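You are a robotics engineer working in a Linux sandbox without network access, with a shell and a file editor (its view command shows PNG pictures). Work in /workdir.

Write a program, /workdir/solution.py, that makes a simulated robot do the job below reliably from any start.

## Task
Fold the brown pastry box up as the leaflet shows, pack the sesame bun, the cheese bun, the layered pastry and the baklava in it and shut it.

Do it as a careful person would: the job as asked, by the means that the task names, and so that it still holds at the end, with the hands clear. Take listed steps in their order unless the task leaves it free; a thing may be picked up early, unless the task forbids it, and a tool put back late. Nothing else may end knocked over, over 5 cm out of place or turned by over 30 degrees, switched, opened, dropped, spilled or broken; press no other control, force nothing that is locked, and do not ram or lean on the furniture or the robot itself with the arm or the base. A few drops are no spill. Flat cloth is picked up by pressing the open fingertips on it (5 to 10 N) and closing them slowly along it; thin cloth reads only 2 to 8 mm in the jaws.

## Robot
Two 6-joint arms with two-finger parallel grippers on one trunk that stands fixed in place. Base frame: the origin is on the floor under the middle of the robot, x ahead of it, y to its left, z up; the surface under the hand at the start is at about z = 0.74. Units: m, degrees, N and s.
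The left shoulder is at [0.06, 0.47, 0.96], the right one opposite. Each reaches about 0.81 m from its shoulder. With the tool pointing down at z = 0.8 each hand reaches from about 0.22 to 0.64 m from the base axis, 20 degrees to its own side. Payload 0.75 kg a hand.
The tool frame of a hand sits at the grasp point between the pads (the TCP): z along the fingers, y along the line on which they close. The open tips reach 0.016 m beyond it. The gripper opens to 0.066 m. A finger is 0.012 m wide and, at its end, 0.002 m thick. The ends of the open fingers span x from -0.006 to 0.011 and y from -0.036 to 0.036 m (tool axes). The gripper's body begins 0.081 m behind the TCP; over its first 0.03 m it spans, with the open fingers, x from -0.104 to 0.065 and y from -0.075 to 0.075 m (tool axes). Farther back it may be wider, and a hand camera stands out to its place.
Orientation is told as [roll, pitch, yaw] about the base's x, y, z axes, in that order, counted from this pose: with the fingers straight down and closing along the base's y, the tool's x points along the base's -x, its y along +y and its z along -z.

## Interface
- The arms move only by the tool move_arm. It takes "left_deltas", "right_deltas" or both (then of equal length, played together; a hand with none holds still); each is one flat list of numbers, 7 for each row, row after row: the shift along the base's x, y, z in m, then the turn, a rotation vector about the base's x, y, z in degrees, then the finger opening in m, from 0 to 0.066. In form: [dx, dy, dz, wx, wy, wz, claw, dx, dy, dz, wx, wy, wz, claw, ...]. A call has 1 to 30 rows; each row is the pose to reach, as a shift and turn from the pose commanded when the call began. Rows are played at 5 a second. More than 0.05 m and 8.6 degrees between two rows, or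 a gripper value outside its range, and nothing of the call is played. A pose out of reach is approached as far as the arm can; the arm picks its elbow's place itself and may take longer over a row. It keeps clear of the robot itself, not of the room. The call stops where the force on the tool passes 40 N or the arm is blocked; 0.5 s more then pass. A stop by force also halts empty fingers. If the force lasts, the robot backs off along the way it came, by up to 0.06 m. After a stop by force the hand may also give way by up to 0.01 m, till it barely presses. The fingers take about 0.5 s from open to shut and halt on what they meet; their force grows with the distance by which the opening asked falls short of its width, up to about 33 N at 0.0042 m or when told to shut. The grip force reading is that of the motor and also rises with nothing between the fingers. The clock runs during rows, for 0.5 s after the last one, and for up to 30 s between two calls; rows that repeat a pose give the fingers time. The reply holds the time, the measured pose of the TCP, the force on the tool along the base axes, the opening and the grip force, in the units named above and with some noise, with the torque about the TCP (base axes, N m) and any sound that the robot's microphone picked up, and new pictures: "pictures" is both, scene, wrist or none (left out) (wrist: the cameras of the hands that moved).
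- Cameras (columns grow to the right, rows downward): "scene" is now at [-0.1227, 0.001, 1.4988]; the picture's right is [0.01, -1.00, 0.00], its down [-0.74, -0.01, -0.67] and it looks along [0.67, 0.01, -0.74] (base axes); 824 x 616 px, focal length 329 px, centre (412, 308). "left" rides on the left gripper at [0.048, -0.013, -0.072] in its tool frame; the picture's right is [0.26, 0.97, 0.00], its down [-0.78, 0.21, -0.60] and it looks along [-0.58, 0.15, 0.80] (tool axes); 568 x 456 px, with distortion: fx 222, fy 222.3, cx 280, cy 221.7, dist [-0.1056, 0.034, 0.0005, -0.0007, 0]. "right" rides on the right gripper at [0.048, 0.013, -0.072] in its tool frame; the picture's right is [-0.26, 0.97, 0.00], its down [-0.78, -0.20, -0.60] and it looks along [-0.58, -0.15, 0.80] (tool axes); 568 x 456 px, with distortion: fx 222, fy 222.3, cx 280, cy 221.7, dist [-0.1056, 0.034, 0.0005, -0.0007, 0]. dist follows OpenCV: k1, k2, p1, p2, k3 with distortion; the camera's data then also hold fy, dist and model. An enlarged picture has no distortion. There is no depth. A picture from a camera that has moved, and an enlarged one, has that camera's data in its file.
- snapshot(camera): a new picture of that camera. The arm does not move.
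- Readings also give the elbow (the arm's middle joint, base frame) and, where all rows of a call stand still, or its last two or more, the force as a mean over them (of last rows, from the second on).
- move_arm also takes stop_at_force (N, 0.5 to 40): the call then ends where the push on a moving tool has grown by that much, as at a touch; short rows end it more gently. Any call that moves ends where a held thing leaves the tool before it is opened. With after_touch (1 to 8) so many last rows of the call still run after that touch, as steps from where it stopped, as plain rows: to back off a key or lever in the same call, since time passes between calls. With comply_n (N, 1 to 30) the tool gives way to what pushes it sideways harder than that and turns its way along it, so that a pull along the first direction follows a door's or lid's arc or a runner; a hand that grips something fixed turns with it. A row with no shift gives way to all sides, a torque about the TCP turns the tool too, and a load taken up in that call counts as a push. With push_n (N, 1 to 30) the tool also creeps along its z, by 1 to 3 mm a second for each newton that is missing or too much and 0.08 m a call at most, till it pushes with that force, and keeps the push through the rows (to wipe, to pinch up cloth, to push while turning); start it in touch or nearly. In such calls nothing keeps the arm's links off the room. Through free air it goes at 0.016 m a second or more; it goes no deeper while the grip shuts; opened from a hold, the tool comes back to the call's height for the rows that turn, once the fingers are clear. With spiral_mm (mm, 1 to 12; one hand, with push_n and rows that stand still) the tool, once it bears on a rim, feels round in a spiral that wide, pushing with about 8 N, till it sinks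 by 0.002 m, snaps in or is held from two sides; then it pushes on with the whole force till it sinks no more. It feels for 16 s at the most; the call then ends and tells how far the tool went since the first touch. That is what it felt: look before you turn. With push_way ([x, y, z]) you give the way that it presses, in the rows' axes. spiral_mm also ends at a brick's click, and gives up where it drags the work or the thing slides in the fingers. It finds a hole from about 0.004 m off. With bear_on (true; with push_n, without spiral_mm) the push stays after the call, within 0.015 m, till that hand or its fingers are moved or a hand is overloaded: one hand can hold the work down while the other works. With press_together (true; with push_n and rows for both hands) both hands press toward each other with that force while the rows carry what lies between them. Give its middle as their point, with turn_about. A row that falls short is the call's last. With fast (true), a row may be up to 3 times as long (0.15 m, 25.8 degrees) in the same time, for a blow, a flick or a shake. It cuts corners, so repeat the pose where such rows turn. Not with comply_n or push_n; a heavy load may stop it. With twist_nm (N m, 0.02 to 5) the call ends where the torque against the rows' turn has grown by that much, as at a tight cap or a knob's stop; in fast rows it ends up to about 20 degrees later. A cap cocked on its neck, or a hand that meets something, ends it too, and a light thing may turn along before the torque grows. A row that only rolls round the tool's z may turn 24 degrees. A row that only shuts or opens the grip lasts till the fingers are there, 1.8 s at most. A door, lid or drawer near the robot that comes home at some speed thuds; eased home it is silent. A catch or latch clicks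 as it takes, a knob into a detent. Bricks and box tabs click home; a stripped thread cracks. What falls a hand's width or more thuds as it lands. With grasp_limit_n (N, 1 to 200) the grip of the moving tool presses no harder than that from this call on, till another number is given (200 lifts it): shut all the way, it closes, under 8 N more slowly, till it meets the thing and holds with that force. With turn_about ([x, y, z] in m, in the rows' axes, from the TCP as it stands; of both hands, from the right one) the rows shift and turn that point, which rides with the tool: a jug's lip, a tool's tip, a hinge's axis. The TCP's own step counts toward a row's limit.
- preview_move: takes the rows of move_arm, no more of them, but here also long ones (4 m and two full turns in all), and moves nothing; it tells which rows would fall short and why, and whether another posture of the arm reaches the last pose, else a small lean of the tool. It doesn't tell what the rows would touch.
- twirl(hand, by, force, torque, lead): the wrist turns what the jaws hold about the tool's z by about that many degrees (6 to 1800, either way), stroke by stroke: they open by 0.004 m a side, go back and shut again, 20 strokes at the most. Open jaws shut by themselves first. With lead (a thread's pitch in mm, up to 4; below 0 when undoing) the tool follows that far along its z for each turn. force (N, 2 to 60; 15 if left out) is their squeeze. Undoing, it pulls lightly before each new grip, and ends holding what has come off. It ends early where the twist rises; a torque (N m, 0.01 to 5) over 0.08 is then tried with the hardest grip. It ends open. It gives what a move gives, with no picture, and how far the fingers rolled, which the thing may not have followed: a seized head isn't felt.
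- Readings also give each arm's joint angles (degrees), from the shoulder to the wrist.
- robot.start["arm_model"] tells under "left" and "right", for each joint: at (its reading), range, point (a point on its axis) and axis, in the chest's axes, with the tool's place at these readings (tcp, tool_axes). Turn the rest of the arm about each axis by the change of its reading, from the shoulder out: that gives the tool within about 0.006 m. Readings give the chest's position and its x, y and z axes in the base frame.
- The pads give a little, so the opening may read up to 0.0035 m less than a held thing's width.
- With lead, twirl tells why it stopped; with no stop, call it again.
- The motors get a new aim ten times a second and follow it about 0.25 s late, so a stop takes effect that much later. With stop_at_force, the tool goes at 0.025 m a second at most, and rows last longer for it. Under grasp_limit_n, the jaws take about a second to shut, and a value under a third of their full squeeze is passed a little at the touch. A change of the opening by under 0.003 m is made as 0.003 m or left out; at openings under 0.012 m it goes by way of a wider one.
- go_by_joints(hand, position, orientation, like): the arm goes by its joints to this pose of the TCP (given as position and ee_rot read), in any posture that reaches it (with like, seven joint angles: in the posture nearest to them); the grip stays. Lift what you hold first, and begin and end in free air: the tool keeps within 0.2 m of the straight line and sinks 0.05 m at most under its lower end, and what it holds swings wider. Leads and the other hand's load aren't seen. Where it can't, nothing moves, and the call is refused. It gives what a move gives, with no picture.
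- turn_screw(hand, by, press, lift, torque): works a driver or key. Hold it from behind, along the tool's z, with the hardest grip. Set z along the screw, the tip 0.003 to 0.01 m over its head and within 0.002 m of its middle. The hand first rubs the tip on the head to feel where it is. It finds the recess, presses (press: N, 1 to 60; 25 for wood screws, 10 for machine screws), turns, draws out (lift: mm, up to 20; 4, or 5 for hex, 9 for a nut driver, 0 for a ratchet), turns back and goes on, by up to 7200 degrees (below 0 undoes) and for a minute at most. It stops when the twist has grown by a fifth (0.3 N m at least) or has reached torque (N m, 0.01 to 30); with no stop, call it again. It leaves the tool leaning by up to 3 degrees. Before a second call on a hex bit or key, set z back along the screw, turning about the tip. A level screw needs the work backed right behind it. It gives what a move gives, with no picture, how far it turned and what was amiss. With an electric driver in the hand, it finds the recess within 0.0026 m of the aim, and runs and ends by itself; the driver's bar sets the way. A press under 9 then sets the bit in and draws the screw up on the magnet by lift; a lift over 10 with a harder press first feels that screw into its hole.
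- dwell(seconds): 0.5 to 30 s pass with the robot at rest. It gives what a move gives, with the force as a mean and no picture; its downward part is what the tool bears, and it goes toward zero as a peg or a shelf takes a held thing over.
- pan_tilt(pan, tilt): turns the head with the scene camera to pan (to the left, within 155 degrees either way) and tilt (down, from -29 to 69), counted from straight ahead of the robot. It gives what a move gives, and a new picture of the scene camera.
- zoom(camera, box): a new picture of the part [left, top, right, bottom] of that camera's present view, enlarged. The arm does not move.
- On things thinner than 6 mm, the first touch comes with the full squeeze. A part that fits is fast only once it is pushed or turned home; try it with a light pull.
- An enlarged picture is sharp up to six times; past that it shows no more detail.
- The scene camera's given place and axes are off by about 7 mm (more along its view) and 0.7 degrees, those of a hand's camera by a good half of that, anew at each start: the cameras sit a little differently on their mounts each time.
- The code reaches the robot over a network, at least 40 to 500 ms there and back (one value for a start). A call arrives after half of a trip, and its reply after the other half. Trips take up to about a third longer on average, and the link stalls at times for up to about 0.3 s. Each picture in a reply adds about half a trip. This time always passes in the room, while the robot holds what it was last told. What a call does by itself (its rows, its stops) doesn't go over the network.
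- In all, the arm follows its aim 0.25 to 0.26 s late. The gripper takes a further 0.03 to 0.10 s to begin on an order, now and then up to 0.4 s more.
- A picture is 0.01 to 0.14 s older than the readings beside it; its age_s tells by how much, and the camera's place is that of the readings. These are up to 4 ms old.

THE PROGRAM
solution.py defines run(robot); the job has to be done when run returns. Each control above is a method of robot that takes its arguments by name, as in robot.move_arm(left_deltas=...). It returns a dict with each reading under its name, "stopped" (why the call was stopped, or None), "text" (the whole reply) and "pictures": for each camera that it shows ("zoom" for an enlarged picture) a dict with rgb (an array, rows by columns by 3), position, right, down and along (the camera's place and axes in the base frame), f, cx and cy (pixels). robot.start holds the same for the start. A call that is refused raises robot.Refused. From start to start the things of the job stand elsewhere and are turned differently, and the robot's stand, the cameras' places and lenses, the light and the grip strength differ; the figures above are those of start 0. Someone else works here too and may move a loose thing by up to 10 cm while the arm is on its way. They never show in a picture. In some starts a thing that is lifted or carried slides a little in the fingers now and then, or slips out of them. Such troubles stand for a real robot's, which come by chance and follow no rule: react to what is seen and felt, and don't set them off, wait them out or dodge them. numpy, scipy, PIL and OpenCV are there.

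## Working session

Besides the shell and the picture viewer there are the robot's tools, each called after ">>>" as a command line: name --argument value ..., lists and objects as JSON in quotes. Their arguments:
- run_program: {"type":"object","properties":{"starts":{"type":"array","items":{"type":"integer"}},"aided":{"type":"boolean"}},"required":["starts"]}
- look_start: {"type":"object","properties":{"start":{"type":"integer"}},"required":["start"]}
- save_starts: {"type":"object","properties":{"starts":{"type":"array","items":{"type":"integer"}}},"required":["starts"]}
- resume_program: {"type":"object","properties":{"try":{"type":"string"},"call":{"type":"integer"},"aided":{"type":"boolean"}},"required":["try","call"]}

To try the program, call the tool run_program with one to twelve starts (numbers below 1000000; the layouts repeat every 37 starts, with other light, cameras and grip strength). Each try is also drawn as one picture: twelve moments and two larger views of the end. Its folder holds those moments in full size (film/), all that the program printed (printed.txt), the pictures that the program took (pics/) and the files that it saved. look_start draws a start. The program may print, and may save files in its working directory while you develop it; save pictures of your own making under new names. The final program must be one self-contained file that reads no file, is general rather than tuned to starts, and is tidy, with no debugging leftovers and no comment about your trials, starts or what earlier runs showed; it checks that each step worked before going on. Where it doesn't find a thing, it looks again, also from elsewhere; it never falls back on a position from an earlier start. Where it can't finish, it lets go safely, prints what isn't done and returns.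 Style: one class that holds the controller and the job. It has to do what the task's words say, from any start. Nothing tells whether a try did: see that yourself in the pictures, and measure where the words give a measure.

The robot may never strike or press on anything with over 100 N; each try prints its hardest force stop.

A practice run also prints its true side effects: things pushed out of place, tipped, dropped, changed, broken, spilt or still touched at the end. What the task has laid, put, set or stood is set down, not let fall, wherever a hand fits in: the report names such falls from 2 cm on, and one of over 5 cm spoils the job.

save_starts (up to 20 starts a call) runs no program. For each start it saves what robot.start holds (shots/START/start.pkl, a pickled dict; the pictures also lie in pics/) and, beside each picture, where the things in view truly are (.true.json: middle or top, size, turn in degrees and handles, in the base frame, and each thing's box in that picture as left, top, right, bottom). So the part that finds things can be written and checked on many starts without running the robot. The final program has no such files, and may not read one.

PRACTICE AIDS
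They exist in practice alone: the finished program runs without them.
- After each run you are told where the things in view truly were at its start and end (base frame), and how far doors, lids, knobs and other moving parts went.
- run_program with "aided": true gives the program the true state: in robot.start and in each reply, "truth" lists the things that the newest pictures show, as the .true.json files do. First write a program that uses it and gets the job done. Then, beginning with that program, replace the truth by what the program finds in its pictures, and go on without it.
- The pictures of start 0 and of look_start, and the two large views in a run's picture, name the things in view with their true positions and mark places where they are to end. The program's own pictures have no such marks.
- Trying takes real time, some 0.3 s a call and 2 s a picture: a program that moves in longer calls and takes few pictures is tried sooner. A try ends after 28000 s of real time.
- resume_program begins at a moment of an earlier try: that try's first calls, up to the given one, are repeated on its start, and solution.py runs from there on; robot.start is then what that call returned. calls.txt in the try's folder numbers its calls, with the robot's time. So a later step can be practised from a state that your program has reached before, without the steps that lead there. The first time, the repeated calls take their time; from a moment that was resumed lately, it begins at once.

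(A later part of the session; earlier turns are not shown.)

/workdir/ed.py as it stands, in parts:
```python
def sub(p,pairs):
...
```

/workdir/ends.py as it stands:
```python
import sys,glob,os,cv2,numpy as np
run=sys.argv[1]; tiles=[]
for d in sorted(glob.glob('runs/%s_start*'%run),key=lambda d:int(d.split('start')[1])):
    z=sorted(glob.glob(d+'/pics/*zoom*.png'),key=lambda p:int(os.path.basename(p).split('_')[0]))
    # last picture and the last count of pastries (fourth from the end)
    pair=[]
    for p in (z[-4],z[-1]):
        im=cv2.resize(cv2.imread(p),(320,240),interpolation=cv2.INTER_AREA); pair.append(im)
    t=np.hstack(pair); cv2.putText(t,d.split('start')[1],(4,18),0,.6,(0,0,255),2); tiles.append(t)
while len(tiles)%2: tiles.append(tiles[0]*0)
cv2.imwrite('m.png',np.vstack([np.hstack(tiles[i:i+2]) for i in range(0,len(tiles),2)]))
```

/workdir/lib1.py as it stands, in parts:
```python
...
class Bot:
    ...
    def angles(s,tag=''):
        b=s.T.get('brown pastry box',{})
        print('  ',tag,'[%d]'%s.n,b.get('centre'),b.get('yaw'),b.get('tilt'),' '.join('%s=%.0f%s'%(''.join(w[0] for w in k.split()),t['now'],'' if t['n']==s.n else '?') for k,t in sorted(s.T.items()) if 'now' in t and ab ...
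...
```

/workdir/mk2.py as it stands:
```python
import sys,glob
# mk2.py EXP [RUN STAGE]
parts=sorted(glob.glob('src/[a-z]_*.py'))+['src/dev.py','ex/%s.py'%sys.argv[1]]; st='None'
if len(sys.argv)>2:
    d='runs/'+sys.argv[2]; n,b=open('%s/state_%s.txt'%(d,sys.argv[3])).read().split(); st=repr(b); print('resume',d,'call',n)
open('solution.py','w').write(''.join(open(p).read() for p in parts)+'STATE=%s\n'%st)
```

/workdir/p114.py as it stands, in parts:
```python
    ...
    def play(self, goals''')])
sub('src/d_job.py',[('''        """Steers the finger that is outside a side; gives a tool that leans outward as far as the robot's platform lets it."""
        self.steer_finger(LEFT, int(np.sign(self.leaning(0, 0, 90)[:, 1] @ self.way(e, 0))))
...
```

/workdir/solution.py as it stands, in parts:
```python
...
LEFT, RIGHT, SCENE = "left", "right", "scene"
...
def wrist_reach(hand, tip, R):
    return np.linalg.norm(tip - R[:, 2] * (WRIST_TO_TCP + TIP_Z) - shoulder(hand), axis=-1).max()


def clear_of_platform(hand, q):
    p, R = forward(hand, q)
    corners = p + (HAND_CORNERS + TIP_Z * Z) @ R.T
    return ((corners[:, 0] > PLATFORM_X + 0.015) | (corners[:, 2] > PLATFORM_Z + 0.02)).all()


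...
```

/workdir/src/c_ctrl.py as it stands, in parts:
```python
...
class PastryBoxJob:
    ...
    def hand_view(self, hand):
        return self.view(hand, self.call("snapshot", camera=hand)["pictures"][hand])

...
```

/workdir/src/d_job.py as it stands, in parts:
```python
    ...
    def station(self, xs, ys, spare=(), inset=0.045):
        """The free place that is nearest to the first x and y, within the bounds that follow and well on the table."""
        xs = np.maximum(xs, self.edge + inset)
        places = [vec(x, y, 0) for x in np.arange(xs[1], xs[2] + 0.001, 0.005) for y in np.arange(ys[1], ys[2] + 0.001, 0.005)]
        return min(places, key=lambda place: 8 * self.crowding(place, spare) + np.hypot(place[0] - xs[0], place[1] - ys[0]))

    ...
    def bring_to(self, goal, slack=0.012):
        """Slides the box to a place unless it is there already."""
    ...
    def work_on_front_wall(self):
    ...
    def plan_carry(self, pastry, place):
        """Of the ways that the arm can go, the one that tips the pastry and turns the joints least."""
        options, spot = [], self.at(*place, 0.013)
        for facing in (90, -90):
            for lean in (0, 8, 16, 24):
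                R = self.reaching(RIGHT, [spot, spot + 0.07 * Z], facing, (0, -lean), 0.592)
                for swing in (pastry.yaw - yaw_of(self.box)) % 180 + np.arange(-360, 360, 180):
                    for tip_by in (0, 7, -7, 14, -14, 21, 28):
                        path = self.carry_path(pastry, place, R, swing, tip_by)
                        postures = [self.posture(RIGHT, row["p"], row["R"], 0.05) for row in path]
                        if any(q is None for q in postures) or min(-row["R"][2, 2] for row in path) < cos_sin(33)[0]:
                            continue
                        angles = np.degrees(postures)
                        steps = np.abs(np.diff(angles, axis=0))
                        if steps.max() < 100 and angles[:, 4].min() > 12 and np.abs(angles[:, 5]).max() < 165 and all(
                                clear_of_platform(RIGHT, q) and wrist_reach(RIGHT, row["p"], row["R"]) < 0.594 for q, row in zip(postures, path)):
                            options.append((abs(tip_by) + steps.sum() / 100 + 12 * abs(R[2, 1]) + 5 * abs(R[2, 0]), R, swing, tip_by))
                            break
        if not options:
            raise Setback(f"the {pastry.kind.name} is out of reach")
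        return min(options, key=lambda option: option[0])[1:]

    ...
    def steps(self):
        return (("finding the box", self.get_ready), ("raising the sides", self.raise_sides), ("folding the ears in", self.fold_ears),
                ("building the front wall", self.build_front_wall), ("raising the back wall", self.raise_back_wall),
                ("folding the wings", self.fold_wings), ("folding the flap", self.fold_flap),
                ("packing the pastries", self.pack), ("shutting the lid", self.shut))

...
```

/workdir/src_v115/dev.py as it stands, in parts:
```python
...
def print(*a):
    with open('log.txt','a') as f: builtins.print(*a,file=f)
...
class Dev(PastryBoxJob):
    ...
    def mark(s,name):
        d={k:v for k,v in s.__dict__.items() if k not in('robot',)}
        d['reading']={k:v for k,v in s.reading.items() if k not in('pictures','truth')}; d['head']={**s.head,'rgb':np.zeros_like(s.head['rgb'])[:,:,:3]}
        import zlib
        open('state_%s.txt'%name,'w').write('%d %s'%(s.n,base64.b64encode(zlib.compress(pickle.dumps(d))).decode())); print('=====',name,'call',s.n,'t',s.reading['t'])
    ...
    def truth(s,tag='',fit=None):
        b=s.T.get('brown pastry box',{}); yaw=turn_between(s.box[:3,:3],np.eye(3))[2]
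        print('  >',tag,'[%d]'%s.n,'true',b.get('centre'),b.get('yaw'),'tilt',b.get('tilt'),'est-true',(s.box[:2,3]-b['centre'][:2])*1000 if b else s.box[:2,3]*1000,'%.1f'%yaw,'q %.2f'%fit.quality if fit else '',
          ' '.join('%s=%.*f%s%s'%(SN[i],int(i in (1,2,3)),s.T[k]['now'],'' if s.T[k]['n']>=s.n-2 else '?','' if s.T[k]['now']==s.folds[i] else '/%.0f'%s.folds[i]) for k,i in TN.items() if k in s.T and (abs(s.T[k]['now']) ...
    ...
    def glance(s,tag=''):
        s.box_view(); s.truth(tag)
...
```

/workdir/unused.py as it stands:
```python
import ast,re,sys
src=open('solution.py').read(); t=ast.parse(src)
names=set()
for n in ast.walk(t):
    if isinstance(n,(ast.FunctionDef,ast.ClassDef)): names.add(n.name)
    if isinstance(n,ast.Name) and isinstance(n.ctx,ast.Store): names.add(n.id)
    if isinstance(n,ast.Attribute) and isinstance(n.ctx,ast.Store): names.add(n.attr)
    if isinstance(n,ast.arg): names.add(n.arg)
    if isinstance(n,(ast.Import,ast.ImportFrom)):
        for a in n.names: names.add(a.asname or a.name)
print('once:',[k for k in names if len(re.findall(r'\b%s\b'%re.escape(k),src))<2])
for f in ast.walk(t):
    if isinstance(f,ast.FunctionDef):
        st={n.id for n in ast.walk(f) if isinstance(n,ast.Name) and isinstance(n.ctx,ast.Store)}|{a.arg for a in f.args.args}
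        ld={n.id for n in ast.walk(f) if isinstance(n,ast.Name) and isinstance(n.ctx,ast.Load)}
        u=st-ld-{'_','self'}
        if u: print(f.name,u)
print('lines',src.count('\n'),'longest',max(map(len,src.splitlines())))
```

>>> resume_program --try "runs/113_start31" --call 103 --aided true

```text
start 31: the program ran to its end; ended at 270 s after 19 calls; force stops 0; side effects: none; picture: runs/114_start31/film.png
truly, at the start (base frame, m): brown pastry box middle [0.278, 0.052, 0.741], turned 22.0 degrees; sesame bun middle [0.366, -0.245, 0.759], turned -83.0 degrees; brown pastry box inside top [0.277, 0.053, 0.743], turned 22.0 degrees; cheese bun middle [0.478, -0.315, 0.759], turned -83.0 degrees; layered pastry middle [0.375, -0.327, 0.757], turned -83.0 degrees; baklava middle [0.469, -0.233, 0.756], turned -83.0 degrees; pastry pan middle [0.422, -0.28, 0.744], turned -83.0 degrees; brown pastry box front wall middle [0.322, -0.058, 0.741], turned to -0.0 degrees (shut 90.0, open 0.0); brown pastry box left side middle [0.173, 0.009, 0.741], turned to 0.0 degrees (shut 90.0, open 0.0); brown pastry box wall top middle [0.334, -0.086, 0.741], turned to -0.0 degrees (shut 90.0, open 0.0); brown pastry box right side middle [0.383, 0.094, 0.741], turned to -0.0 degrees (shut 90.0, open 0.0); brown pastry box left front ear middle [0.217, -0.1, 0.741], turned to -0.0 degrees (shut 90.0, open 0.0); brown pastry box inner wall middle [0.345, -0.113, 0.741], turned to -0.0 degrees (shut 90.0, open 0.0); brown pastry box back wall middle [0.234, 0.161, 0.741], turned to -0.0 degrees (shut 90.0, open 0.0); brown pastry box right front ear middle [0.427, -0.015, 0.741], turned to -0.0 degrees (shut 90.0, open 0.0); pastry box leaflet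 middle [0.564, 0.059, 0.873], turned -92.0 degrees
truly, at the end (base frame, m): brown pastry box middle [0.376, 0.185, 0.741], turned -3.0 degrees; sesame bun middle [0.366, -0.245, 0.759], turned -83.0 degrees; brown pastry box inside top [0.376, 0.187, 0.743], turned -3.0 degrees; cheese bun middle [0.478, -0.315, 0.759], turned -83.0 degrees; layered pastry middle [0.375, -0.327, 0.757], turned -83.0 degrees; baklava middle [0.469, -0.233, 0.756], turned -83.0 degrees; brown pastry box lid flap middle [0.393, 0.524, 0.745], turned to 0.1 degrees (shut 90.0, open 0.0); brown pastry box left lid wing middle [0.285, 0.425, 0.745], turned to 1.4 degrees (shut 90.0, open 0.0); brown pastry box lid middle [0.388, 0.416, 0.744], turned to -1.8 degrees (shut 90.0, open 0.0); brown pastry box left back ear middle [0.276, 0.3, 0.769], turned to -42.8 degrees (shut 90.0, open 0.0); brown pastry box right lid wing middle [0.49, 0.415, 0.744], turned to 0.1 degrees (shut 90.0, open 0.0); red napkin middle [0.529, 0.625, 0.761], its own corners [[0.513, 0.625, 0.751], [0.618, 0.63, 0.741], [0.481, 0.562, 0.752], [0.424, 0.611, 0.741]], 18% lying open; brown pastry box back wall middle [0.382, 0.303, 0.742], turned to 2.1 degrees (shut 90.0, open 0.0); pastry pan middle [0.422, -0.28, 0.744], turned -83.0 degrees; brown pastry box right back ear middle [0.487, 0.29, 0.768], turned to -41.1 degrees (shut 90.0, open 0.0); brown pastry box left side middle [0.291, 0.189, 0.768], turned to 92.7 degrees (shut 90.0, open 0.0)
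truly, parts that move: brown pastry box front wall turns from 90 (shut) to 0 (open) degrees: -0 at the start, -0 to 3.8 on the way, 0.3 at the end; brown pastry box left side turns from 90 (shut) to 0 (open) degrees: 0 at the start, 0 to 161.3 on the way, 92.7 at the end; brown pastry box wall top turns from 90 (shut) to 0 (open) degrees: -0 at the start, -0.1 to -0 on the way, -0.1 at the end; brown pastry box right side turns from 90 (shut) to 0 (open) degrees: -0 at the start, -0 to 160.5 on the way, 89.6 at the end; brown pastry box left front ear turns from 90 (shut) to 0 (open) degrees: -0 at the start, -78.9 to 0.1 on the way, -42.8 at the end; brown pastry box inner wall turns from 90 (shut) to 0 (open) degrees: -0 at the start, -0 to 0.1 on the way, 0.1 at the end; brown pastry box back wall turns from 90 (shut) to 0 (open) degrees: -0 at the start, -0 to 18.4 on the way, 2.1 at the end; brown pastry box right front ear turns from 90 (shut) to 0 (open) degrees: -0 at the start, -76.8 to -0 on the way, -17.9 at the end
```

```bash
cd /workdir && cut -c1-260 runs/114_start31/log.txt | head -50
```

```text
  bring_to [385. 180.   0.] from [382.  180.   -1.5]
MOVED pastry box leaflet [17..20] [ 9. -2.  0.]
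  > look:confirm_box [21] true [0.372, 0.186, 0.741] -1.0 tilt 0 est-true [ 9.  -6.3] -1.1 q 0.81 bw=3/0 lid=-1/0 S+=90/92 S-=19/19 W-=1/0 E+f=-16/-41 E+b=-41/-41
[22] hover:1107 r B [ 16.8 -74.3  19.5] err [-1.8  0.5  1. ] F [-0.3 -1.2  1.4] g 0.0 q [54 59 54 26 40 40]
[23] press_down:1122 r B [ 17.4 -73.9   6. ] err [-1.2  0.9  1.5] F [-0.4 -2.1 25.4] g 0.0 q [54 61 54 27 39 38]
  > look:raise_side [24] true [0.372, 0.186, 0.741] -1.0 tilt 0 est-true [ 9.  -6.4] -1.2 q 0.78 bw=3/0 lid=-1?/0 S+=90/92 S-=19/19 W-=1?/0 E+f=-16/-41 E+b=-41/-41
STOPPED None ["left hand would fall short: row 2 (row 2: the arm would meet the robot's body; short by 0.015 m and 0.0 degrees; no clear posture reaches the last pose from here; it does with the tool turned by [-9.0, 12.0, -1.0] degrees about the base axes)"]
PREVIEW left hand would fall short: row 2 (row 2: the arm would meet the robot's body; short by 0.015 m and 0.0 degrees; no clear posture reaches the last pose from here; it does with the tool turned by [-9.0
PREVIEW every row is in reach
[28] hover:1107 l B [-146.7    4.8   20. ] err [-1.3 -0.2  0.5] F [-0.2  0.2  1. ] g 65.9 q [ 58  21 123 -13  36 150]
[29] pry:1285 l B [-136.5    4.3    6.1] err [-1.1 -0.7  0.5] F [-12.4   3.1   3.9] g 65.9 q [ 56  25 121 -13  34 148]
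[29] pry:1285 r B [ 17.6 -73.9   5.9] err [-1.   0.8  1.4] F [-0.7 -5.8 24.3] g 0.0 q [54 61 54 26 39 38]
[30] pry:1293 l B [-114.4    4.4   32.8] err [2.2 0.1 0.4] F [-7.9  1.2 -0.8] g 65.9 q [ 54  22 118 -12  40 145]
[30] pry:1293 r B [ 17.7 -73.7   5.9] err [-0.9  1.   1.4] F [-3.5 -4.2 28. ] g 0.0 q [54 61 54 26 39 38]
[31] raise_side:1332 l B [-49.1  19.2  24.1] err [-2.5 -5.8  4.1] F [-10.8   2.4  21.1] g 20.9 q [ 49  24 117 -17  35 144]
[32] raise_side:1334 l B [-45.7  19.7  17.8] err [-0.8 -5.3  2. ] F [-10.3   1.8  21.8] g 20.9 q [ 48  25 117 -17  34 143]
[33] raise_side:1335 l B [-96.1  24.7  45.9] err [ 1.5 -0.3 -0.3] F [ 2.4 -2.2 -2.6] g 19.9 q [ 54  17 124 -18  37 150]
SETTLE right [ 2.9 -1.6 -0.9]
  > look:check [37] true [0.376, 0.185, 0.741] -3.0 tilt 0 est-true [ 9.1 -5.4] -3.5 q 0.81 bw=2/0 lid=-2/0 S+=90?/92 S-=93/91 W-=1/0 E+f=-18?/-41 E+b=-41/-41 E-f=-43?/-42 E-b=-43/-44
  > end [38] true [0.376, 0.185, 0.741] -3.0 tilt 0 est-true [ 9.1 -5.4] -3.5  bw=2/0 lid=-2/0 S+=90?/92 S-=93/91 W-=1/0 E+f=-18?/-41 E+b=-41/-41 E-f=-43?/-42 E-b=-43/-44
DONE
```

```bash
cd /workdir && cat src/[a-z]_*.py > solution.py && python3 unused.py; python3 -c "import ast;ast.parse(open('solution.py').read());print('ok')"; cp solution.py final_v115.py; rm -rf src_v115; cp -r src src_v115; awk '{ if (length($0)>140) print FILENAME": "FNR": "length($0) }' solution.py; ls runs | sed 's/.*start//' | sort -n | uniq | tr '\n' ' '; uptime; ps aux --sort=-%cpu | head -5 | cut -c1-160
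```

```text
once: ['__init__']
lines 1826 longest 146
ok
solution.py: 1688: 146
0 1 3 4 6 7 8 9 12 13 14 16 17 18 19 20 21 22 23 24 25 26 27 28 29 30 31 37 38 39 40 41 42 43 44 45 46 47 48 49 50 51 52 53 54 55 56 61 74 75 81 82 93 112 113 115 116 117 119 120 122 124 127 128 129 150 153 154 156 159 191 193 196 198 202 203 222 223 224 225 226 229 230 231 232 234  21:28:41 up 1 day,  8:47,  0 users,  load average: 0.00, 0.03, 0.11
USER       PID %CPU %MEM    VSZ   RSS TTY      STAT START   TIME COMMAND
root     18024  0.3  0.0      0     0 ?        I    15:55   1:17 [kdamond.0]
root         1  0.3  0.3  69172 15676 ?        S<Ll Dec30   6:45 /process_api --firecracker-init --addr 0.0.0.0:2024 --max-ws-buffer-size 32768 --block-local-co
root     20650  0.0  0.0      0     0 ?        I    19:42   0:01 [kworker/1:2-events]
```

```bash
cd /workdir && python3 - <<'EOF'
from ed import sub
sub('src/d_job.py',[('''                        if steps.max() < 100 and angles[:, 4].min() > 12 and np.abs(angles[:, 5]).max() < 165 and all(
                                clear_of_platform(RIGHT, q) and wrist_reach(RIGHT, row["p"], row["R"]) < 0.594 for q, row in zip(postures, path)):
''','''                        smooth = steps.max() < 100 and angles[:, 4].min() > 12 and np.abs(angles[:, 5]).max() < 165
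                        if smooth and all(clear_of_platform(RIGHT, q) and wrist_reach(RIGHT, row["p"], row["R"]) < 0.594
                                          for q, row in zip(postures, path)):
''')])
EOF
cat src/[a-z]_*.py > solution.py && python3 unused.py && cp solution.py final_v115.py && rm -rf src_v115 && cp -r src src_v115; grep -n "truth\|open(\|pickle\|start [0-9]" solution.py
```

```text
once: ['__init__']
lines 1827 longest 139
```

>>> run_program --starts '[32,33,34,35,36]'

```text
start 32: the program ran to its end; ended at 1068 s after 416 calls; force stops 1, the hardest at 40 N; side effects: none; picture: runs/115_start32/film.png
truly, at the start (base frame, m): brown pastry box middle [0.339, 0.048, 0.741], turned -13.0 degrees; sesame bun middle [0.426, -0.341, 0.759], turned -178.0 degrees; brown pastry box inside top [0.34, 0.049, 0.743], turned -13.0 degrees; cheese bun middle [0.348, -0.448, 0.759], turned -178.0 degrees; layered pastry middle [0.344, -0.344, 0.757], turned -178.0 degrees; baklava middle [0.43, -0.445, 0.756], turned -178.0 degrees; brown pastry box front wall middle [0.313, -0.068, 0.741], turned to -0.0 degrees (shut 90.0, open 0.0); brown pastry box wall top middle [0.307, -0.097, 0.741], turned to -0.0 degrees (shut 90.0, open 0.0); brown pastry box left front ear middle [0.203, -0.042, 0.741], turned to -0.0 degrees (shut 90.0, open 0.0); brown pastry box inner wall middle [0.3, -0.125, 0.741], turned to -0.0 degrees (shut 90.0, open 0.0); brown pastry box left side middle [0.229, 0.073, 0.741], turned to 0.0 degrees (shut 90.0, open 0.0); brown pastry box right front ear middle [0.423, -0.092, 0.741], turned to -0.0 degrees (shut 90.0, open 0.0); pastry pan middle [0.387, -0.395, 0.744], turned -178.0 degrees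; brown pastry box right side middle [0.45, 0.023, 0.741], turned to 0.0 degrees (shut 90.0, open 0.0); brown pastry box back wall middle [0.365, 0.163, 0.741], turned to -0.0 degrees (shut 90.0, open 0.0); brown pastry box left back ear middle [0.255, 0.187, 0.741], turned to 0.0 degrees (shut 90.0, open 0.0)
truly, at the end (base frame, m): brown pastry box middle [0.344, 0.104, 0.741], turned 0.0 degrees; brown pastry box inside top [0.344, 0.106, 0.743], turned 0.0 degrees; pastry pan middle [0.387, -0.395, 0.744], turned -178.0 degrees; red napkin middle [0.579, 0.575, 0.761], its own corners [[0.563, 0.575, 0.751], [0.668, 0.58, 0.741], [0.531, 0.512, 0.752], [0.474, 0.561, 0.741]], 18% lying open; brown pastry box back wall middle [0.345, 0.197, 0.768], turned to 87.6 degrees (shut 90.0, open 0.0); brown pastry box left back ear middle [0.288, 0.193, 0.768], turned to 89.5 degrees (shut 90.0, open 0.0); brown pastry box right back ear middle [0.402, 0.192, 0.768], turned to 89.5 degrees (shut 90.0, open 0.0)
truly, parts that move: brown pastry box front wall turns from 90 (shut) to 0 (open) degrees: -0 at the start, -1.9 to 90.5 on the way, 89.5 at the end; brown pastry box wall top turns from 90 (shut) to 0 (open) degrees: -0 at the start, -0.1 to 96.2 on the way, 94.6 at the end; brown pastry box left front ear turns from 90 (shut) to 0 (open) degrees: -0 at the start, -78.3 to 151.2 on the way, 89.6 at the end; brown pastry box inner wall turns from 90 (shut) to 0 (open) degrees: -0 at the start, -0 to 109.6 on the way, 84.6 at the end; brown pastry box left side turns from 90 (shut) to 0 (open) degrees: 0 at the start, 0 to 161 on the way, 89.8 at the end; brown pastry box right front ear turns from 90 (shut) to 0 (open) degrees: -0 at the start, -76.4 to 149.5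 on the way, 89.6 at the end; brown pastry box right side turns from 90 (shut) to 0 (open) degrees: 0 at the start, 0 to 160.4 on the way, 89.8 at the end; brown pastry box back wall turns from 90 (shut) to 0 (open) degrees: -0 at the start, -0 to 87.6 on the way, 87.6 at the end
Starting over, as the arm was stopped: stopped in row 4 (right hand): the force on the tool passed its limit at 40 N (the readings are from after the stop); the commanded pose is now the measured one.
The box is folded, packed and shut.

start 33: the program ran to its end; ended at 949 s after 379 calls; force stops 0; side effects: none; picture: runs/115_start33/film.png
truly, at the start (base frame, m): brown pastry box middle [0.362, 0.172, 0.741], turned 0.0 degrees; sesame bun middle [0.4, -0.196, 0.759], turned 127.0 degrees; brown pastry box inside top [0.362, 0.174, 0.743], turned 0.0 degrees; cheese bun middle [0.267, -0.194, 0.759], turned 127.0 degrees; layered pastry middle [0.35, -0.131, 0.757], turned 127.0 degrees; baklava middle [0.317, -0.259, 0.756], turned 127.0 degrees; brown pastry box front wall middle [0.362, 0.054, 0.741], turned to -0.0 degrees (shut 90.0, open 0.0); brown pastry box wall top middle [0.362, 0.024, 0.741], turned to -0.0 degrees (shut 90.0, open 0.0); brown pastry box inner wall middle [0.362, -0.005, 0.741], turned to -0.0 degrees (shut 90.0, open 0.0); brown pastry box left front ear middle [0.249, 0.054, 0.741], turned to -0.0 degrees (shut 90.0, open 0.0); pastry pan middle [0.333, -0.195, 0.744], turned 127.0 degrees; brown pastry box left side middle [0.249, 0.172, 0.741], turned to 0.0 degrees (shut 90.0, open 0.0); brown pastry box right front ear middle [0.475, 0.055, 0.741], turned to -0.0 degrees (shut 90.0, open 0.0); brown pastry box right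 side middle [0.475, 0.172, 0.741], turned to 0.0 degrees (shut 90.0, open 0.0); brown pastry box back wall middle [0.362, 0.29, 0.741], turned to -0.0 degrees (shut 90.0, open 0.0); pastry box leaflet middle [0.63, 0.177, 0.873], turned -89.0 degrees
truly, at the end (base frame, m): brown pastry box middle [0.347, 0.101, 0.741], turned -2.0 degrees; brown pastry box inside top [0.347, 0.103, 0.743], turned -2.0 degrees; brown pastry box left back ear middle [0.292, 0.192, 0.768], turned to 89.5 degrees (shut 90.0, open 0.0); brown pastry box back wall middle [0.35, 0.194, 0.768], turned to 87.6 degrees (shut 90.0, open 0.0); brown pastry box right back ear middle [0.407, 0.188, 0.768], turned to 89.5 degrees (shut 90.0, open 0.0); pastry pan middle [0.333, -0.195, 0.744], turned 127.0 degrees; red napkin middle [0.529, 0.775, 0.761], its own corners [[0.513, 0.774, 0.751], [0.618, 0.78, 0.741], [0.481, 0.712, 0.752], [0.424, 0.761, 0.741]], 18% lying open
truly, parts that move: brown pastry box front wall turns from 90 (shut) to 0 (open) degrees: -0 at the start, -1.4 to 90.5 on the way, 89.5 at the end; brown pastry box wall top turns from 90 (shut) to 0 (open) degrees: -0 at the start, -0.1 to 97.5 on the way, 92 at the end; brown pastry box inner wall turns from 90 (shut) to 0 (open) degrees: -0 at the start, -0 to 109.9 on the way, 87.2 at the end; brown pastry box left front ear turns from 90 (shut) to 0 (open) degrees: -0 at the start, -77.5 to 152 on the way, 89.6 at the end; brown pastry box left side turns from 90 (shut) to 0 (open) degrees: 0 at the start, 0 to 160.7 on the way, 89.8 at the end; brown pastry box right front ear turns from 90 (shut) to 0 (open) degrees: -0 at the start, -75 to 152.4 on the way, 89.6 at the end; brown pastry box right side turns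 from 90 (shut) to 0 (open) degrees: 0 at the start, 0 to 160 on the way, 89.8 at the end; brown pastry box back wall turns from 90 (shut) to 0 (open) degrees: -0 at the start, -0 to 87.6 on the way, 87.6 at the end
The box is folded, packed and shut.

start 34: the program ran to its end; ended at 210 s after 54 calls; force stops 0; side effects: none; picture: runs/115_start34/film.png
truly, at the start (base frame, m): brown pastry box middle [0.373, 0.106, 0.741], turned -160.0 degrees; sesame bun middle [0.441, -0.342, 0.759], turned -173.0 degrees; brown pastry box inside top [0.374, 0.105, 0.743], turned -160.0 degrees; cheese bun middle [0.373, -0.456, 0.759], turned -173.0 degrees; layered pastry middle [0.36, -0.353, 0.757], turned -173.0 degrees; baklava middle [0.454, -0.445, 0.756], turned -173.0 degrees; brown pastry box right back ear middle [0.307, -0.043, 0.741], turned to 0.0 degrees (shut 90.0, open 0.0); brown pastry box right lid wing middle [0.357, -0.15, 0.741], turned to 0.0 degrees (shut 90.0, open 0.0); brown pastry box right side middle [0.267, 0.068, 0.741], turned to -0.0 degrees (shut 90.0, open 0.0); brown pastry box back wall middle [0.414, -0.005, 0.741], turned to -0.0 degrees (shut 90.0, open 0.0); brown pastry box lid middle [0.452, -0.111, 0.741], turned to 0.0 degrees (shut 90.0, open 0.0); pastry pan middle [0.407, -0.399, 0.744], turned -173.0 degrees; brown pastry box right front ear middle [0.227, 0.178, 0.741], turned to -0.0 degrees (shut 90.0, open 0.0); brown pastry box lid flap middle [0.489, -0.213, 0.741], turned to 0.0 degrees (shut 90.0, open 0.0); brown pastry box left back ear middle [0.52, 0.034, 0.741], turned to 0.0 degrees (shut 90.0, open 0.0); brown pastry box left lid wing middle [0.55, -0.08, 0.741], turned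 to 0.0 degrees (shut 90.0, open 0.0)
truly, at the end (base frame, m): brown pastry box middle [0.373, 0.106, 0.741], turned -160.0 degrees; sesame bun middle [0.441, -0.342, 0.759], turned -173.0 degrees; brown pastry box inside top [0.374, 0.105, 0.743], turned -160.0 degrees; cheese bun middle [0.373, -0.456, 0.759], turned -173.0 degrees; layered pastry middle [0.36, -0.353, 0.757], turned -173.0 degrees; baklava middle [0.454, -0.445, 0.756], turned -173.0 degrees; pastry pan middle [0.407, -0.399, 0.744], turned -173.0 degrees; brown pastry box inner wall middle [0.313, 0.273, 0.741], turned to -0.0 degrees (shut 90.0, open 0.0); brown pastry box wall top middle [0.323, 0.245, 0.741], turned to -0.0 degrees (shut 90.0, open 0.0); brown pastry box left front ear middle [0.44, 0.255, 0.741], turned to -0.0 degrees (shut 90.0, open 0.0); brown pastry box front wall middle [0.333, 0.217, 0.741], turned to -0.0 degrees (shut 90.0, open 0.0); red napkin middle [0.629, 0.575, 0.761], its own corners [[0.613, 0.575, 0.751], [0.718, 0.58, 0.741], [0.581, 0.512, 0.752], [0.524, 0.561, 0.741]], 18% lying open
truly, parts that move: brown pastry box right back ear turns from 90 (shut) to 0 (open) degrees: 0 at the start, 0 to 0 on the way, 0 at the end; brown pastry box right lid wing turns from 90 (shut) to 0 (open) degrees: 0 at the start, 0 to 0 on the way, 0 at the end; brown pastry box right side turns from 90 (shut) to 0 (open) degrees: -0 at the start, -0 to -0 on the way, -0 at the end; brown pastry box back wall turns from 90 (shut) to 0 (open) degrees: -0 at the start, -0 to -0 on the way, -0 at the end; brown pastry box lid turns from 90 (shut) to 0 (open) degrees: 0 at the start, 0 to 0 on the way, 0 at the end; brown pastry box right front ear turns from 90 (shut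) to 0 (open) degrees: -0 at the start, -0 to -0 on the way, -0 at the end; brown pastry box lid flap turns from 90 (shut) to 0 (open) degrees: 0 at the start, 0 to 0 on the way, 0 at the end; brown pastry box left back ear turns from 90 (shut) to 0 (open) degrees: 0 at the start, 0 to 0 on the way, 0 at the end
Starting over, as the left hand's camera does not see the flat box.
Starting over, as the left hand's camera does not see the flat box.
Starting over, as the left hand's camera does not see the flat box.
Starting over, as the left hand's camera does not see the flat box.
Starting over, as the left hand's camera does not see the flat box.
Stopped, as the flat box could not be measured. Not done: finding the box, raising the sides, folding the ears in, building the front wall, raising the back wall, folding the wings, folding the flap, packing the pastries, shutting the lid.

start 35: the program ran to its end; ended at 937 s after 366 calls; force stops 0; side effects: none; picture: runs/115_start35/film.png
truly, at the start (base frame, m): brown pastry box middle [0.452, 0.144, 0.741], turned 5.0 degrees; sesame bun middle [0.471, -0.199, 0.759], turned -49.0 degrees; brown pastry box inside top [0.451, 0.146, 0.743], turned 5.0 degrees; cheese bun middle [0.603, -0.193, 0.759], turned -49.0 degrees; layered pastry middle [0.525, -0.261, 0.757], turned -49.0 degrees; baklava middle [0.549, -0.131, 0.756], turned -49.0 degrees; brown pastry box left side middle [0.339, 0.134, 0.741], turned to 0.0 degrees (shut 90.0, open 0.0); pastry pan middle [0.537, -0.196, 0.744], turned -49.0 degrees; brown pastry box left front ear middle [0.35, 0.017, 0.741], turned to -0.0 degrees (shut 90.0, open 0.0); brown pastry box inner wall middle [0.468, -0.032, 0.741], turned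 to -0.0 degrees (shut 90.0, open 0.0); brown pastry box front wall middle [0.463, 0.027, 0.741], turned to -0.0 degrees (shut 90.0, open 0.0); brown pastry box left back ear middle [0.328, 0.251, 0.741], turned to 0.0 degrees (shut 90.0, open 0.0); brown pastry box wall top middle [0.465, -0.003, 0.741], turned to -0.0 degrees (shut 90.0, open 0.0); brown pastry box back wall middle [0.441, 0.262, 0.741], turned to -0.0 degrees (shut 90.0, open 0.0); brown pastry box right side middle [0.564, 0.155, 0.741], turned to 0.0 degrees (shut 90.0, open 0.0); brown pastry box right front ear middle [0.575, 0.038, 0.741], turned to -0.0 degrees (shut 90.0, open 0.0)
truly, at the end (base frame, m): brown pastry box middle [0.367, 0.153, 0.741], turned 1.0 degrees; sesame bun middle [0.471, -0.199, 0.759], turned -49.0 degrees; brown pastry box inside top [0.367, 0.154, 0.743], turned 1.0 degrees; cheese bun middle [0.603, -0.193, 0.759], turned -49.0 degrees; layered pastry middle [0.525, -0.261, 0.757], turned -49.0 degrees; baklava middle [0.549, -0.131, 0.756], turned -49.0 degrees; brown pastry box lid flap middle [0.359, 0.492, 0.742], turned to 0.1 degrees (shut 90.0, open 0.0); brown pastry box left lid wing middle [0.259, 0.385, 0.743], turned to 1.2 degrees (shut 90.0, open 0.0); brown pastry box lid middle [0.361, 0.384, 0.742], turned to -1.7 degrees (shut 90.0, open 0.0); brown pastry box right lid wing middle [0.464, 0.39, 0.742], turned to 0.1 degrees (shut 90.0, open 0.0); brown pastry box left back ear middle [0.307, 0.241, 0.769], turned to 87.2 degrees (shut 90.0, open 0.0); brown pastry box back wall middle [0.364, 0.271, 0.742], turned to 1.4 degrees (shut 90.0, open 0.0); brown pastry box right back ear middle [0.423, 0.244, 0.769], turned to 87.1 degrees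 (shut 90.0, open 0.0)
truly, parts that move: brown pastry box left side turns from 90 (shut) to 0 (open) degrees: 0 at the start, 0 to 160.7 on the way, 88.2 at the end; brown pastry box left front ear turns from 90 (shut) to 0 (open) degrees: -0 at the start, -77.4 to 152.2 on the way, 86.5 at the end; brown pastry box inner wall turns from 90 (shut) to 0 (open) degrees: -0 at the start, -0 to 115.3 on the way, 68.7 at the end; brown pastry box front wall turns from 90 (shut) to 0 (open) degrees: -0 at the start, -4 to 90.5 on the way, 51.8 at the end; brown pastry box left back ear turns from 90 (shut) to 0 (open) degrees: 0 at the start, -77.3 to 153.5 on the way, 87.2 at the end; brown pastry box wall top turns from 90 (shut) to 0 (open) degrees: -0 at the start, -0.1 to 75.1 on the way, 39.7 at the end; brown pastry box back wall turns from 90 (shut) to 0 (open) degrees: -0 at the start, -0 to 16.7 on the way, 1.4 at the end; brown pastry box right side turns from 90 (shut) to 0 (open) degrees: 0 at the start, 0 to 159.4 on the way, 88.2 at the end
Stopped, as the front wall does not lock. Not done: building the front wall, raising the back wall, folding the wings, folding the flap, packing the pastries, shutting the lid.

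start 36: the program ran to its end; ended at 1018 s after 411 calls; force stops 0; side effects: none; picture: runs/115_start36/film.png
truly, at the start (base frame, m): brown pastry box middle [0.417, 0.115, 0.741], turned -4.0 degrees; sesame bun middle [0.521, -0.223, 0.759], turned 105.0 degrees; brown pastry box inside top [0.417, 0.117, 0.743], turned -4.0 degrees; cheese bun middle [0.399, -0.171, 0.759], turned 105.0 degrees; layered pastry middle [0.499, -0.144, 0.757], turned 105.0 degrees; baklava middle [0.42, -0.25, 0.756], turned 105.0 degrees; pastry pan middle [0.46, -0.197, 0.744], turned 105.0 degrees; brown pastry box left front ear middle [0.296, 0.006, 0.741], turned to -0.0 degrees (shut 90.0, open 0.0); brown pastry box left side middle [0.304, 0.124, 0.741], turned to 0.0 degrees (shut 90.0, open 0.0); brown pastry box front wall middle [0.409, -0.003, 0.741], turned to -0.0 degrees (shut 90.0, open 0.0); brown pastry box wall top middle [0.407, -0.032, 0.741], turned to -0.0 degrees (shut 90.0, open 0.0); brown pastry box inner wall middle [0.404, -0.062, 0.741], turned to -0.0 degrees (shut 90.0, open 0.0); brown pastry box left back ear middle [0.313, 0.241, 0.741], turned to 0.0 degrees (shut 90.0, open 0.0); brown pastry box back wall middle [0.426, 0.233, 0.741], turned to -0.0 degrees (shut 90.0, open 0.0); brown pastry box right front ear middle [0.521, -0.01, 0.741], turned to -0.0 degrees (shut 90.0, open 0.0); brown pastry box right side middle [0.53, 0.107, 0.741], turned to 0.0 degrees (shut 90.0, open 0.0)
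truly, at the end (base frame, m): brown pastry box middle [0.346, 0.104, 0.741], turned -1.0 degrees; brown pastry box inside top [0.346, 0.106, 0.743], turned -1.0 degrees; brown pastry box back wall middle [0.347, 0.197, 0.768], turned to 87.5 degrees (shut 90.0, open 0.0); brown pastry box left back ear middle [0.29, 0.194, 0.768], turned to 89.5 degrees (shut 90.0, open 0.0); brown pastry box right back ear middle [0.404, 0.192, 0.768], turned to 89.5 degrees (shut 90.0, open 0.0)
truly, parts that move: brown pastry box left front ear turns from 90 (shut) to 0 (open) degrees: -0 at the start, -77.5 to 152.3 on the way, 89.6 at the end; brown pastry box left side turns from 90 (shut) to 0 (open) degrees: 0 at the start, 0 to 160.7 on the way, 89.5 at the end; brown pastry box front wall turns from 90 (shut) to 0 (open) degrees: -0 at the start, -1.8 to 90.5 on the way, 89.5 at the end; brown pastry box wall top turns from 90 (shut) to 0 (open) degrees: -0 at the start, -0.1 to 96.1 on the way, 92.5 at the end; brown pastry box inner wall turns from 90 (shut) to 0 (open) degrees: -0 at the start, -0 to 109.5 on the way, 86.8 at the end; brown pastry box left back ear turns from 90 (shut) to 0 (open) degrees: 0 at the start, -77.5 to 154.2 on the way, 89.5 at the end; brown pastry box back wall turns from 90 (shut) to 0 (open) degrees: -0 at the start, -0 to 87.5 on the way, 87.5 at the end; brown pastry box right front ear turns from 90 (shut) to 0 (open) degrees: -0 at the start, -75 to 148.6 on the way, 89.6 at the end
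The box is folded, packed and shut.
```

```bash
cd /workdir; for d in runs/115_*; do echo "== $d"; cut -c1-220 $d/printed.txt | head -8; done; python3 ends.py 115
```

```text
== runs/115_start32
Starting over, as the arm was stopped: stopped in row 4 (right hand): the force on the tool passed its limit at 40 N (the readings are from after the stop); the commanded pose is now the measured one.
The box is folded, packed and shut.
== runs/115_start33
The box is folded, packed and shut.
== runs/115_start34
Starting over, as the left hand's camera does not see the flat box.
Starting over, as the left hand's camera does not see the flat box.
Starting over, as the left hand's camera does not see the flat box.
Starting over, as the left hand's camera does not see the flat box.
Starting over, as the left hand's camera does not see the flat box.
Stopped, as the flat box could not be measured. Not done: finding the box, raising the sides, folding the ears in, building the front wall, raising the back wall, folding the wings, folding the flap, packing the pastries
== runs/115_start35
Stopped, as the front wall does not lock. Not done: building the front wall, raising the back wall, folding the wings, folding the flap, packing the pastries, shutting the lid.
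== runs/115_start36
The box is folded, packed and shut.
```

```bash
cd /workdir; ls runs/115_start35 runs/115_start35/film | head -30; sed -n 150,260p runs/115_start35/calls.txt | awk '{printf "%s:%s:%s ",$1,$2,substr($4,1,4)}'; echo; ls runs/115_start35/pics | wc -l
```

```text
runs/115_start35:
calls.txt
film
film.png
pics
printed.txt
solution.py

runs/115_start35/film:
00_0s.png
01_40s.png
02_72s.png
03_107s.png
04_153s.png
05_197s.png
06_294s.png
07_371s.png
08_518s.png
09_722s.png
10_806s.png
11_937s.png
150:422.0:move 151:426.0:move 152:426.4:zoom 153:427.9:move 154:430.8:move 155:432.8:move 156:434.6:move 157:436.1:move 158:440.1:move 159:440.4:zoom 160:443.6:move 161:443.9:zoom 162:445.5:move 163:448.3:move 164:455.1:move 165:455.4:zoom 166:457.2:move 167:459.0:move 168:465.8:move 169:467.9:move 170:469.5:move 171:471.3:move 172:473.1:move 173:474.7:move 174:477.5:move 175:479.3:move 176:485.7:move 177:486.0:zoom 178:490.2:move 179:490.6:zoom 180:492.3:move 181:494.2:move 182:494.5:zoom 183:499.9:move 184:501.3:move 185:504.5:move 186:510.0:move 187:512.3:move 188:513.5:move 189:515.5:move 190:517.7:move 191:519.5:move 192:521.6:move 193:524.0:move 194:525.6:move 195:527.5:move 196:532.7:move 197:533.1:zoom 198:539.6:move 199:539.9:zoom 200:541.8:move 201:543.7:move 202:544.0:zoom 203:549.8:move 204:551.0:move 205:554.4:move 206:558.4:move 207:561.1:move 208:562.1:move 209:564.1:move 210:566.4:move 211:568.4:move 212:570.2:move 213:572.4:move 214:574.2:move 215:576.1:move 216:581.3:move 217:581.6:zoom 218:588.0:move 219:588.3:zoom 220:590.3:move 221:592.1:move 222:592.4:zoom 223:598.3:move 224:599.5:move 225:602.9:move 226:605.9:move 227:607.8:move 228:609.7:move 229:612.5:move 230:614.6:move 231:616.7:move 232:619.0:move 233:620.8:move 234:623.0:move 235:624.6:move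 236:626.5:move 237:631.7:move 238:632.0:zoom 239:638.5:move 240:638.8:zoom 241:640.7:move 242:642.5:move 243:642.9:zoom 244:648.6:move 245:649.9:move 246:653.2:move 247:657.5:move 248:659.7:move 249:661.7:move 250:663.9:move 251:665.9:move 252:667.8:move 253:670.0:move 254:671.6:move 255:673.4:move 256:678.7:move 257:679.0:zoom 258:685.1:move 259:685.5:zoom 260:687.2:move 
154
```

View /workdir/m.png

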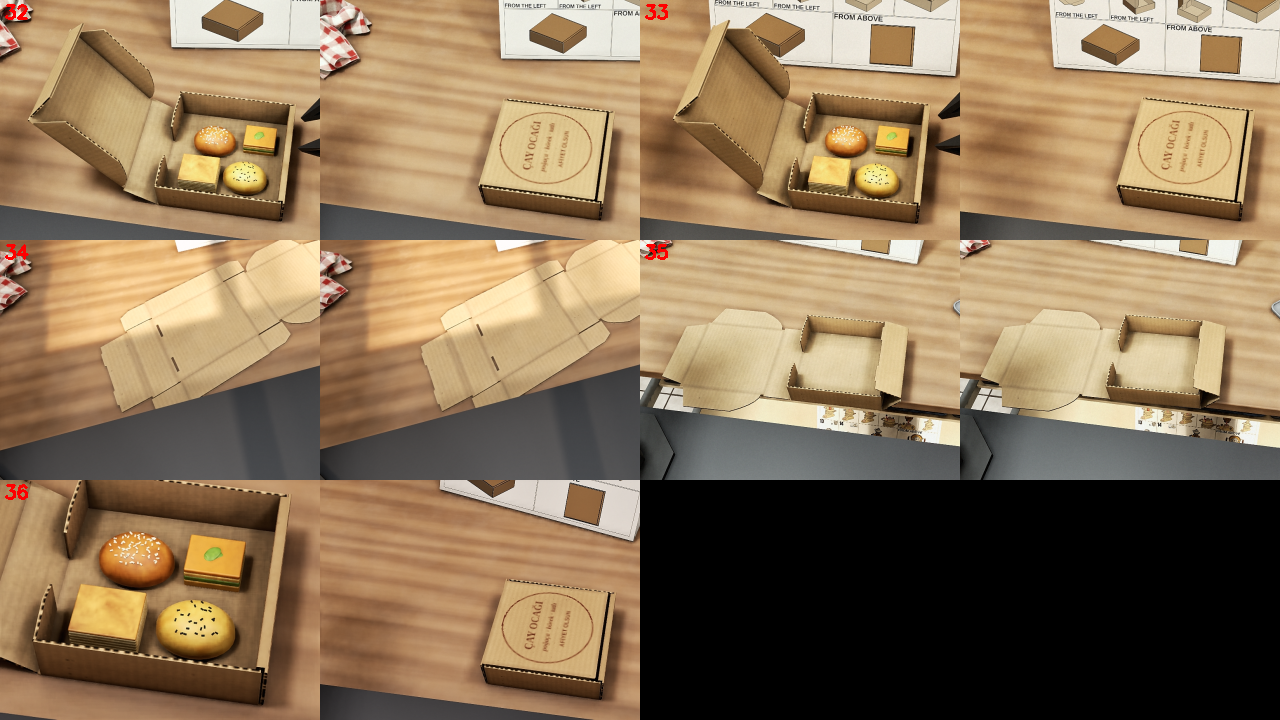

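View /workdir/runs/115_start34/film.png

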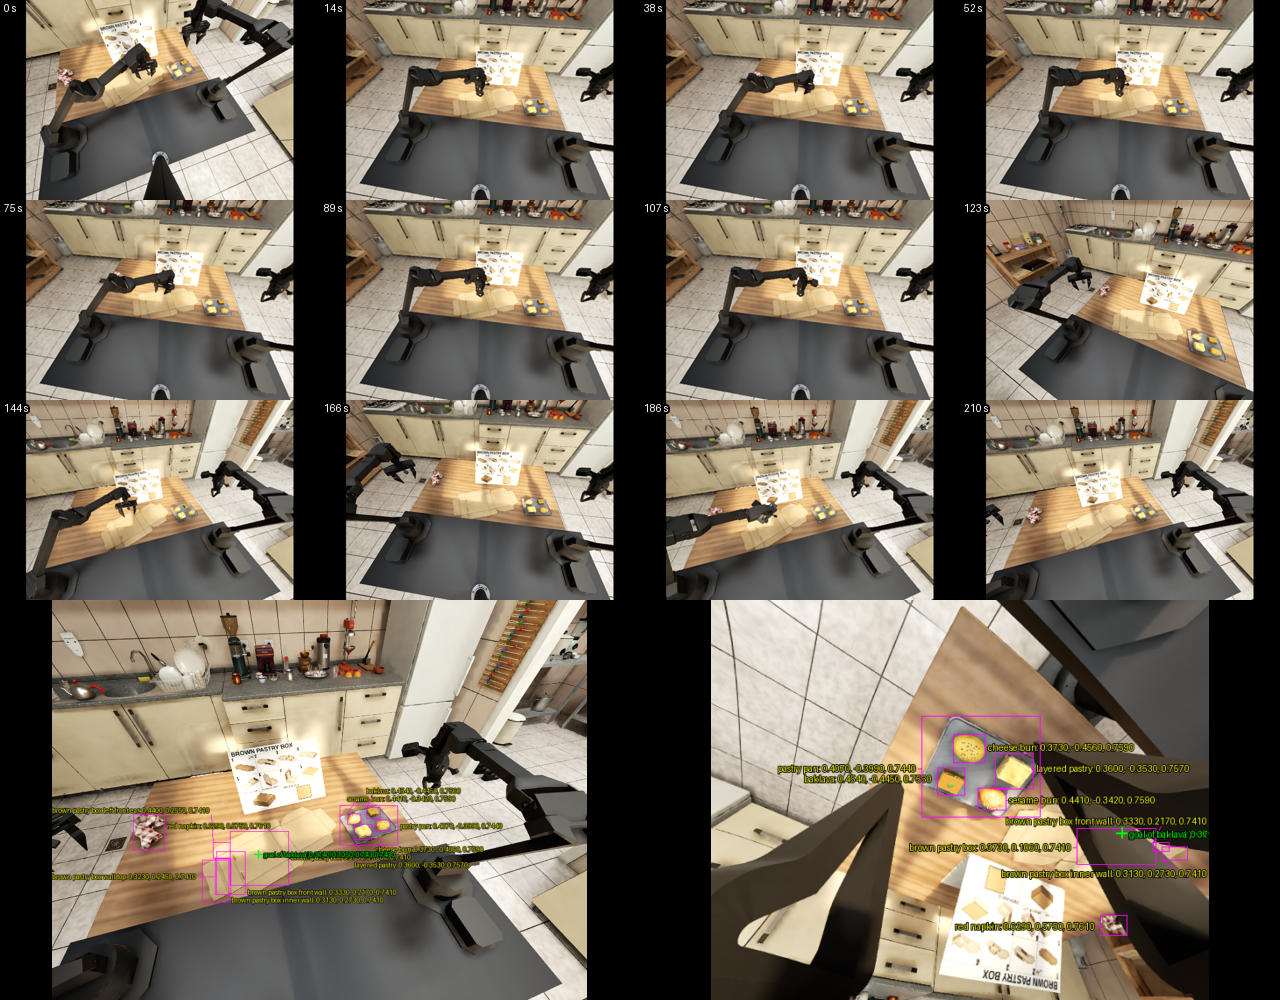

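```bash
cd /workdir && cat > ex/f35.py <<'EOF'
def experiment(b):
    b.quiet=True
    b.area_view=lambda m,s,o=b.area_view: o(m,s) if s!=.2 else None
    steps=b.steps()
    for i in range(3):
        b.k=i; steps[i][1]()
    b.k=3; b.mark('s3'); b.quiet=False
    b.work_on_front_wall()
    b.bring_to(b.station((0.35, 0.335, 0.36), (0.145, 0.125, 0.165)), 0.016)
    b.mark('r')
    old=b.move
    def move(paths,**k):
        if k.get('twist')==6:
            n=len(paths[RIGHT])
            for a,c in ((0,2),(2,4),(4,5),(5,7),(7,9),(9,11),(11,n)):
                r=old({h:p[a:c] for h,p in paths.items()},**k); b.hand_view(RIGHT); b.truth('stage%d'%c)
            return r
        return old(paths,**k)
    b.move=move
    b.work_on_front_wall()
    b.glance('end'); print('DONE',b.clicks)
EOF
python3 mk2.py f35
```

```text
(no output)
```

>>> run_program --starts '[35]' --aided true

```text
start 35: the program ran to its end; ended at 431 s after 150 calls; force stops 0; side effects: none; picture: runs/116_start35/film.png
truly, at the start (base frame, m): brown pastry box middle [0.452, 0.144, 0.741], turned 5.0 degrees; sesame bun middle [0.471, -0.199, 0.759], turned -49.0 degrees; brown pastry box inside top [0.451, 0.146, 0.743], turned 5.0 degrees; cheese bun middle [0.603, -0.193, 0.759], turned -49.0 degrees; layered pastry middle [0.525, -0.261, 0.757], turned -49.0 degrees; baklava middle [0.549, -0.131, 0.756], turned -49.0 degrees; brown pastry box left side middle [0.339, 0.134, 0.741], turned to 0.0 degrees (shut 90.0, open 0.0); pastry pan middle [0.537, -0.196, 0.744], turned -49.0 degrees; brown pastry box left front ear middle [0.35, 0.017, 0.741], turned to -0.0 degrees (shut 90.0, open 0.0); brown pastry box inner wall middle [0.468, -0.032, 0.741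], turned to -0.0 degrees (shut 90.0, open 0.0); brown pastry box front wall middle [0.463, 0.027, 0.741], turned to -0.0 degrees (shut 90.0, open 0.0); brown pastry box left back ear middle [0.328, 0.251, 0.741], turned to 0.0 degrees (shut 90.0, open 0.0); brown pastry box wall top middle [0.465, -0.003, 0.741], turned to -0.0 degrees (shut 90.0, open 0.0); brown pastry box back wall middle [0.441, 0.262, 0.741], turned to -0.0 degrees (shut 90.0, open 0.0); brown pastry box right side middle [0.564, 0.155, 0.741], turned to 0.0 degrees (shut 90.0, open 0.0); brown pastry box right front ear middle [0.575, 0.038, 0.741], turned to -0.0 degrees (shut 90.0, open 0.0)
truly, at the end (base frame, m): brown pastry box middle [0.395, 0.172, 0.742], turned 1.0 degrees; sesame bun middle [0.471, -0.199, 0.759], turned -49.0 degrees; brown pastry box inside top [0.395, 0.174, 0.743], turned 1.0 degrees; cheese bun middle [0.603, -0.193, 0.759], turned -49.0 degrees; layered pastry middle [0.525, -0.261, 0.757], turned -49.0 degrees; baklava middle [0.549, -0.131, 0.756], turned -49.0 degrees; brown pastry box lid flap middle [0.39, 0.512, 0.743], turned to 0.2 degrees (shut 90.0, open 0.0); brown pastry box left lid wing middle [0.289, 0.405, 0.743], turned to 1.4 degrees (shut 90.0, open 0.0); brown pastry box lid middle [0.392, 0.403, 0.743], turned to -1.4 degrees (shut 90.0, open 0.0); brown pastry box right lid wing middle [0.494, 0.408, 0.743], turned to 0.1 degrees (shut 90.0, open 0.0); brown pastry box left back ear middle [0.337, 0.26, 0.768], turned to 88.0 degrees (shut 90.0, open 0.0); brown pastry box back wall middle [0.393, 0.29, 0.742], turned to 1.5 degrees (shut 90.0, open 0.0); brown pastry box right back ear middle [0.453, 0.262, 0.77], turned to 88.2 degrees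 (shut 90.0, open 0.0)
truly, parts that move: brown pastry box left side turns from 90 (shut) to 0 (open) degrees: 0 at the start, 0 to 160.7 on the way, 89.7 at the end; brown pastry box left front ear turns from 90 (shut) to 0 (open) degrees: -0 at the start, -77.5 to 152.8 on the way, 86.9 at the end; brown pastry box inner wall turns from 90 (shut) to 0 (open) degrees: -0 at the start, -0 to 2.7 on the way, 0 at the end; brown pastry box front wall turns from 90 (shut) to 0 (open) degrees: -0 at the start, -4.7 to 3.4 on the way, -0 at the end; brown pastry box left back ear turns from 90 (shut) to 0 (open) degrees: 0 at the start, -77.4 to 153.7 on the way, 88 at the end; brown pastry box wall top turns from 90 (shut) to 0 (open) degrees: -0 at the start, -0.1 to 1.5 on the way, -0 at the end; brown pastry box back wall turns from 90 (shut) to 0 (open) degrees: -0 at the start, -0 to 16.9 on the way, 1.5 at the end; brown pastry box right side turns from 90 (shut) to 0 (open) degrees: 0 at the start, 0 to 159.3 on the way, 85.9 at the end
```

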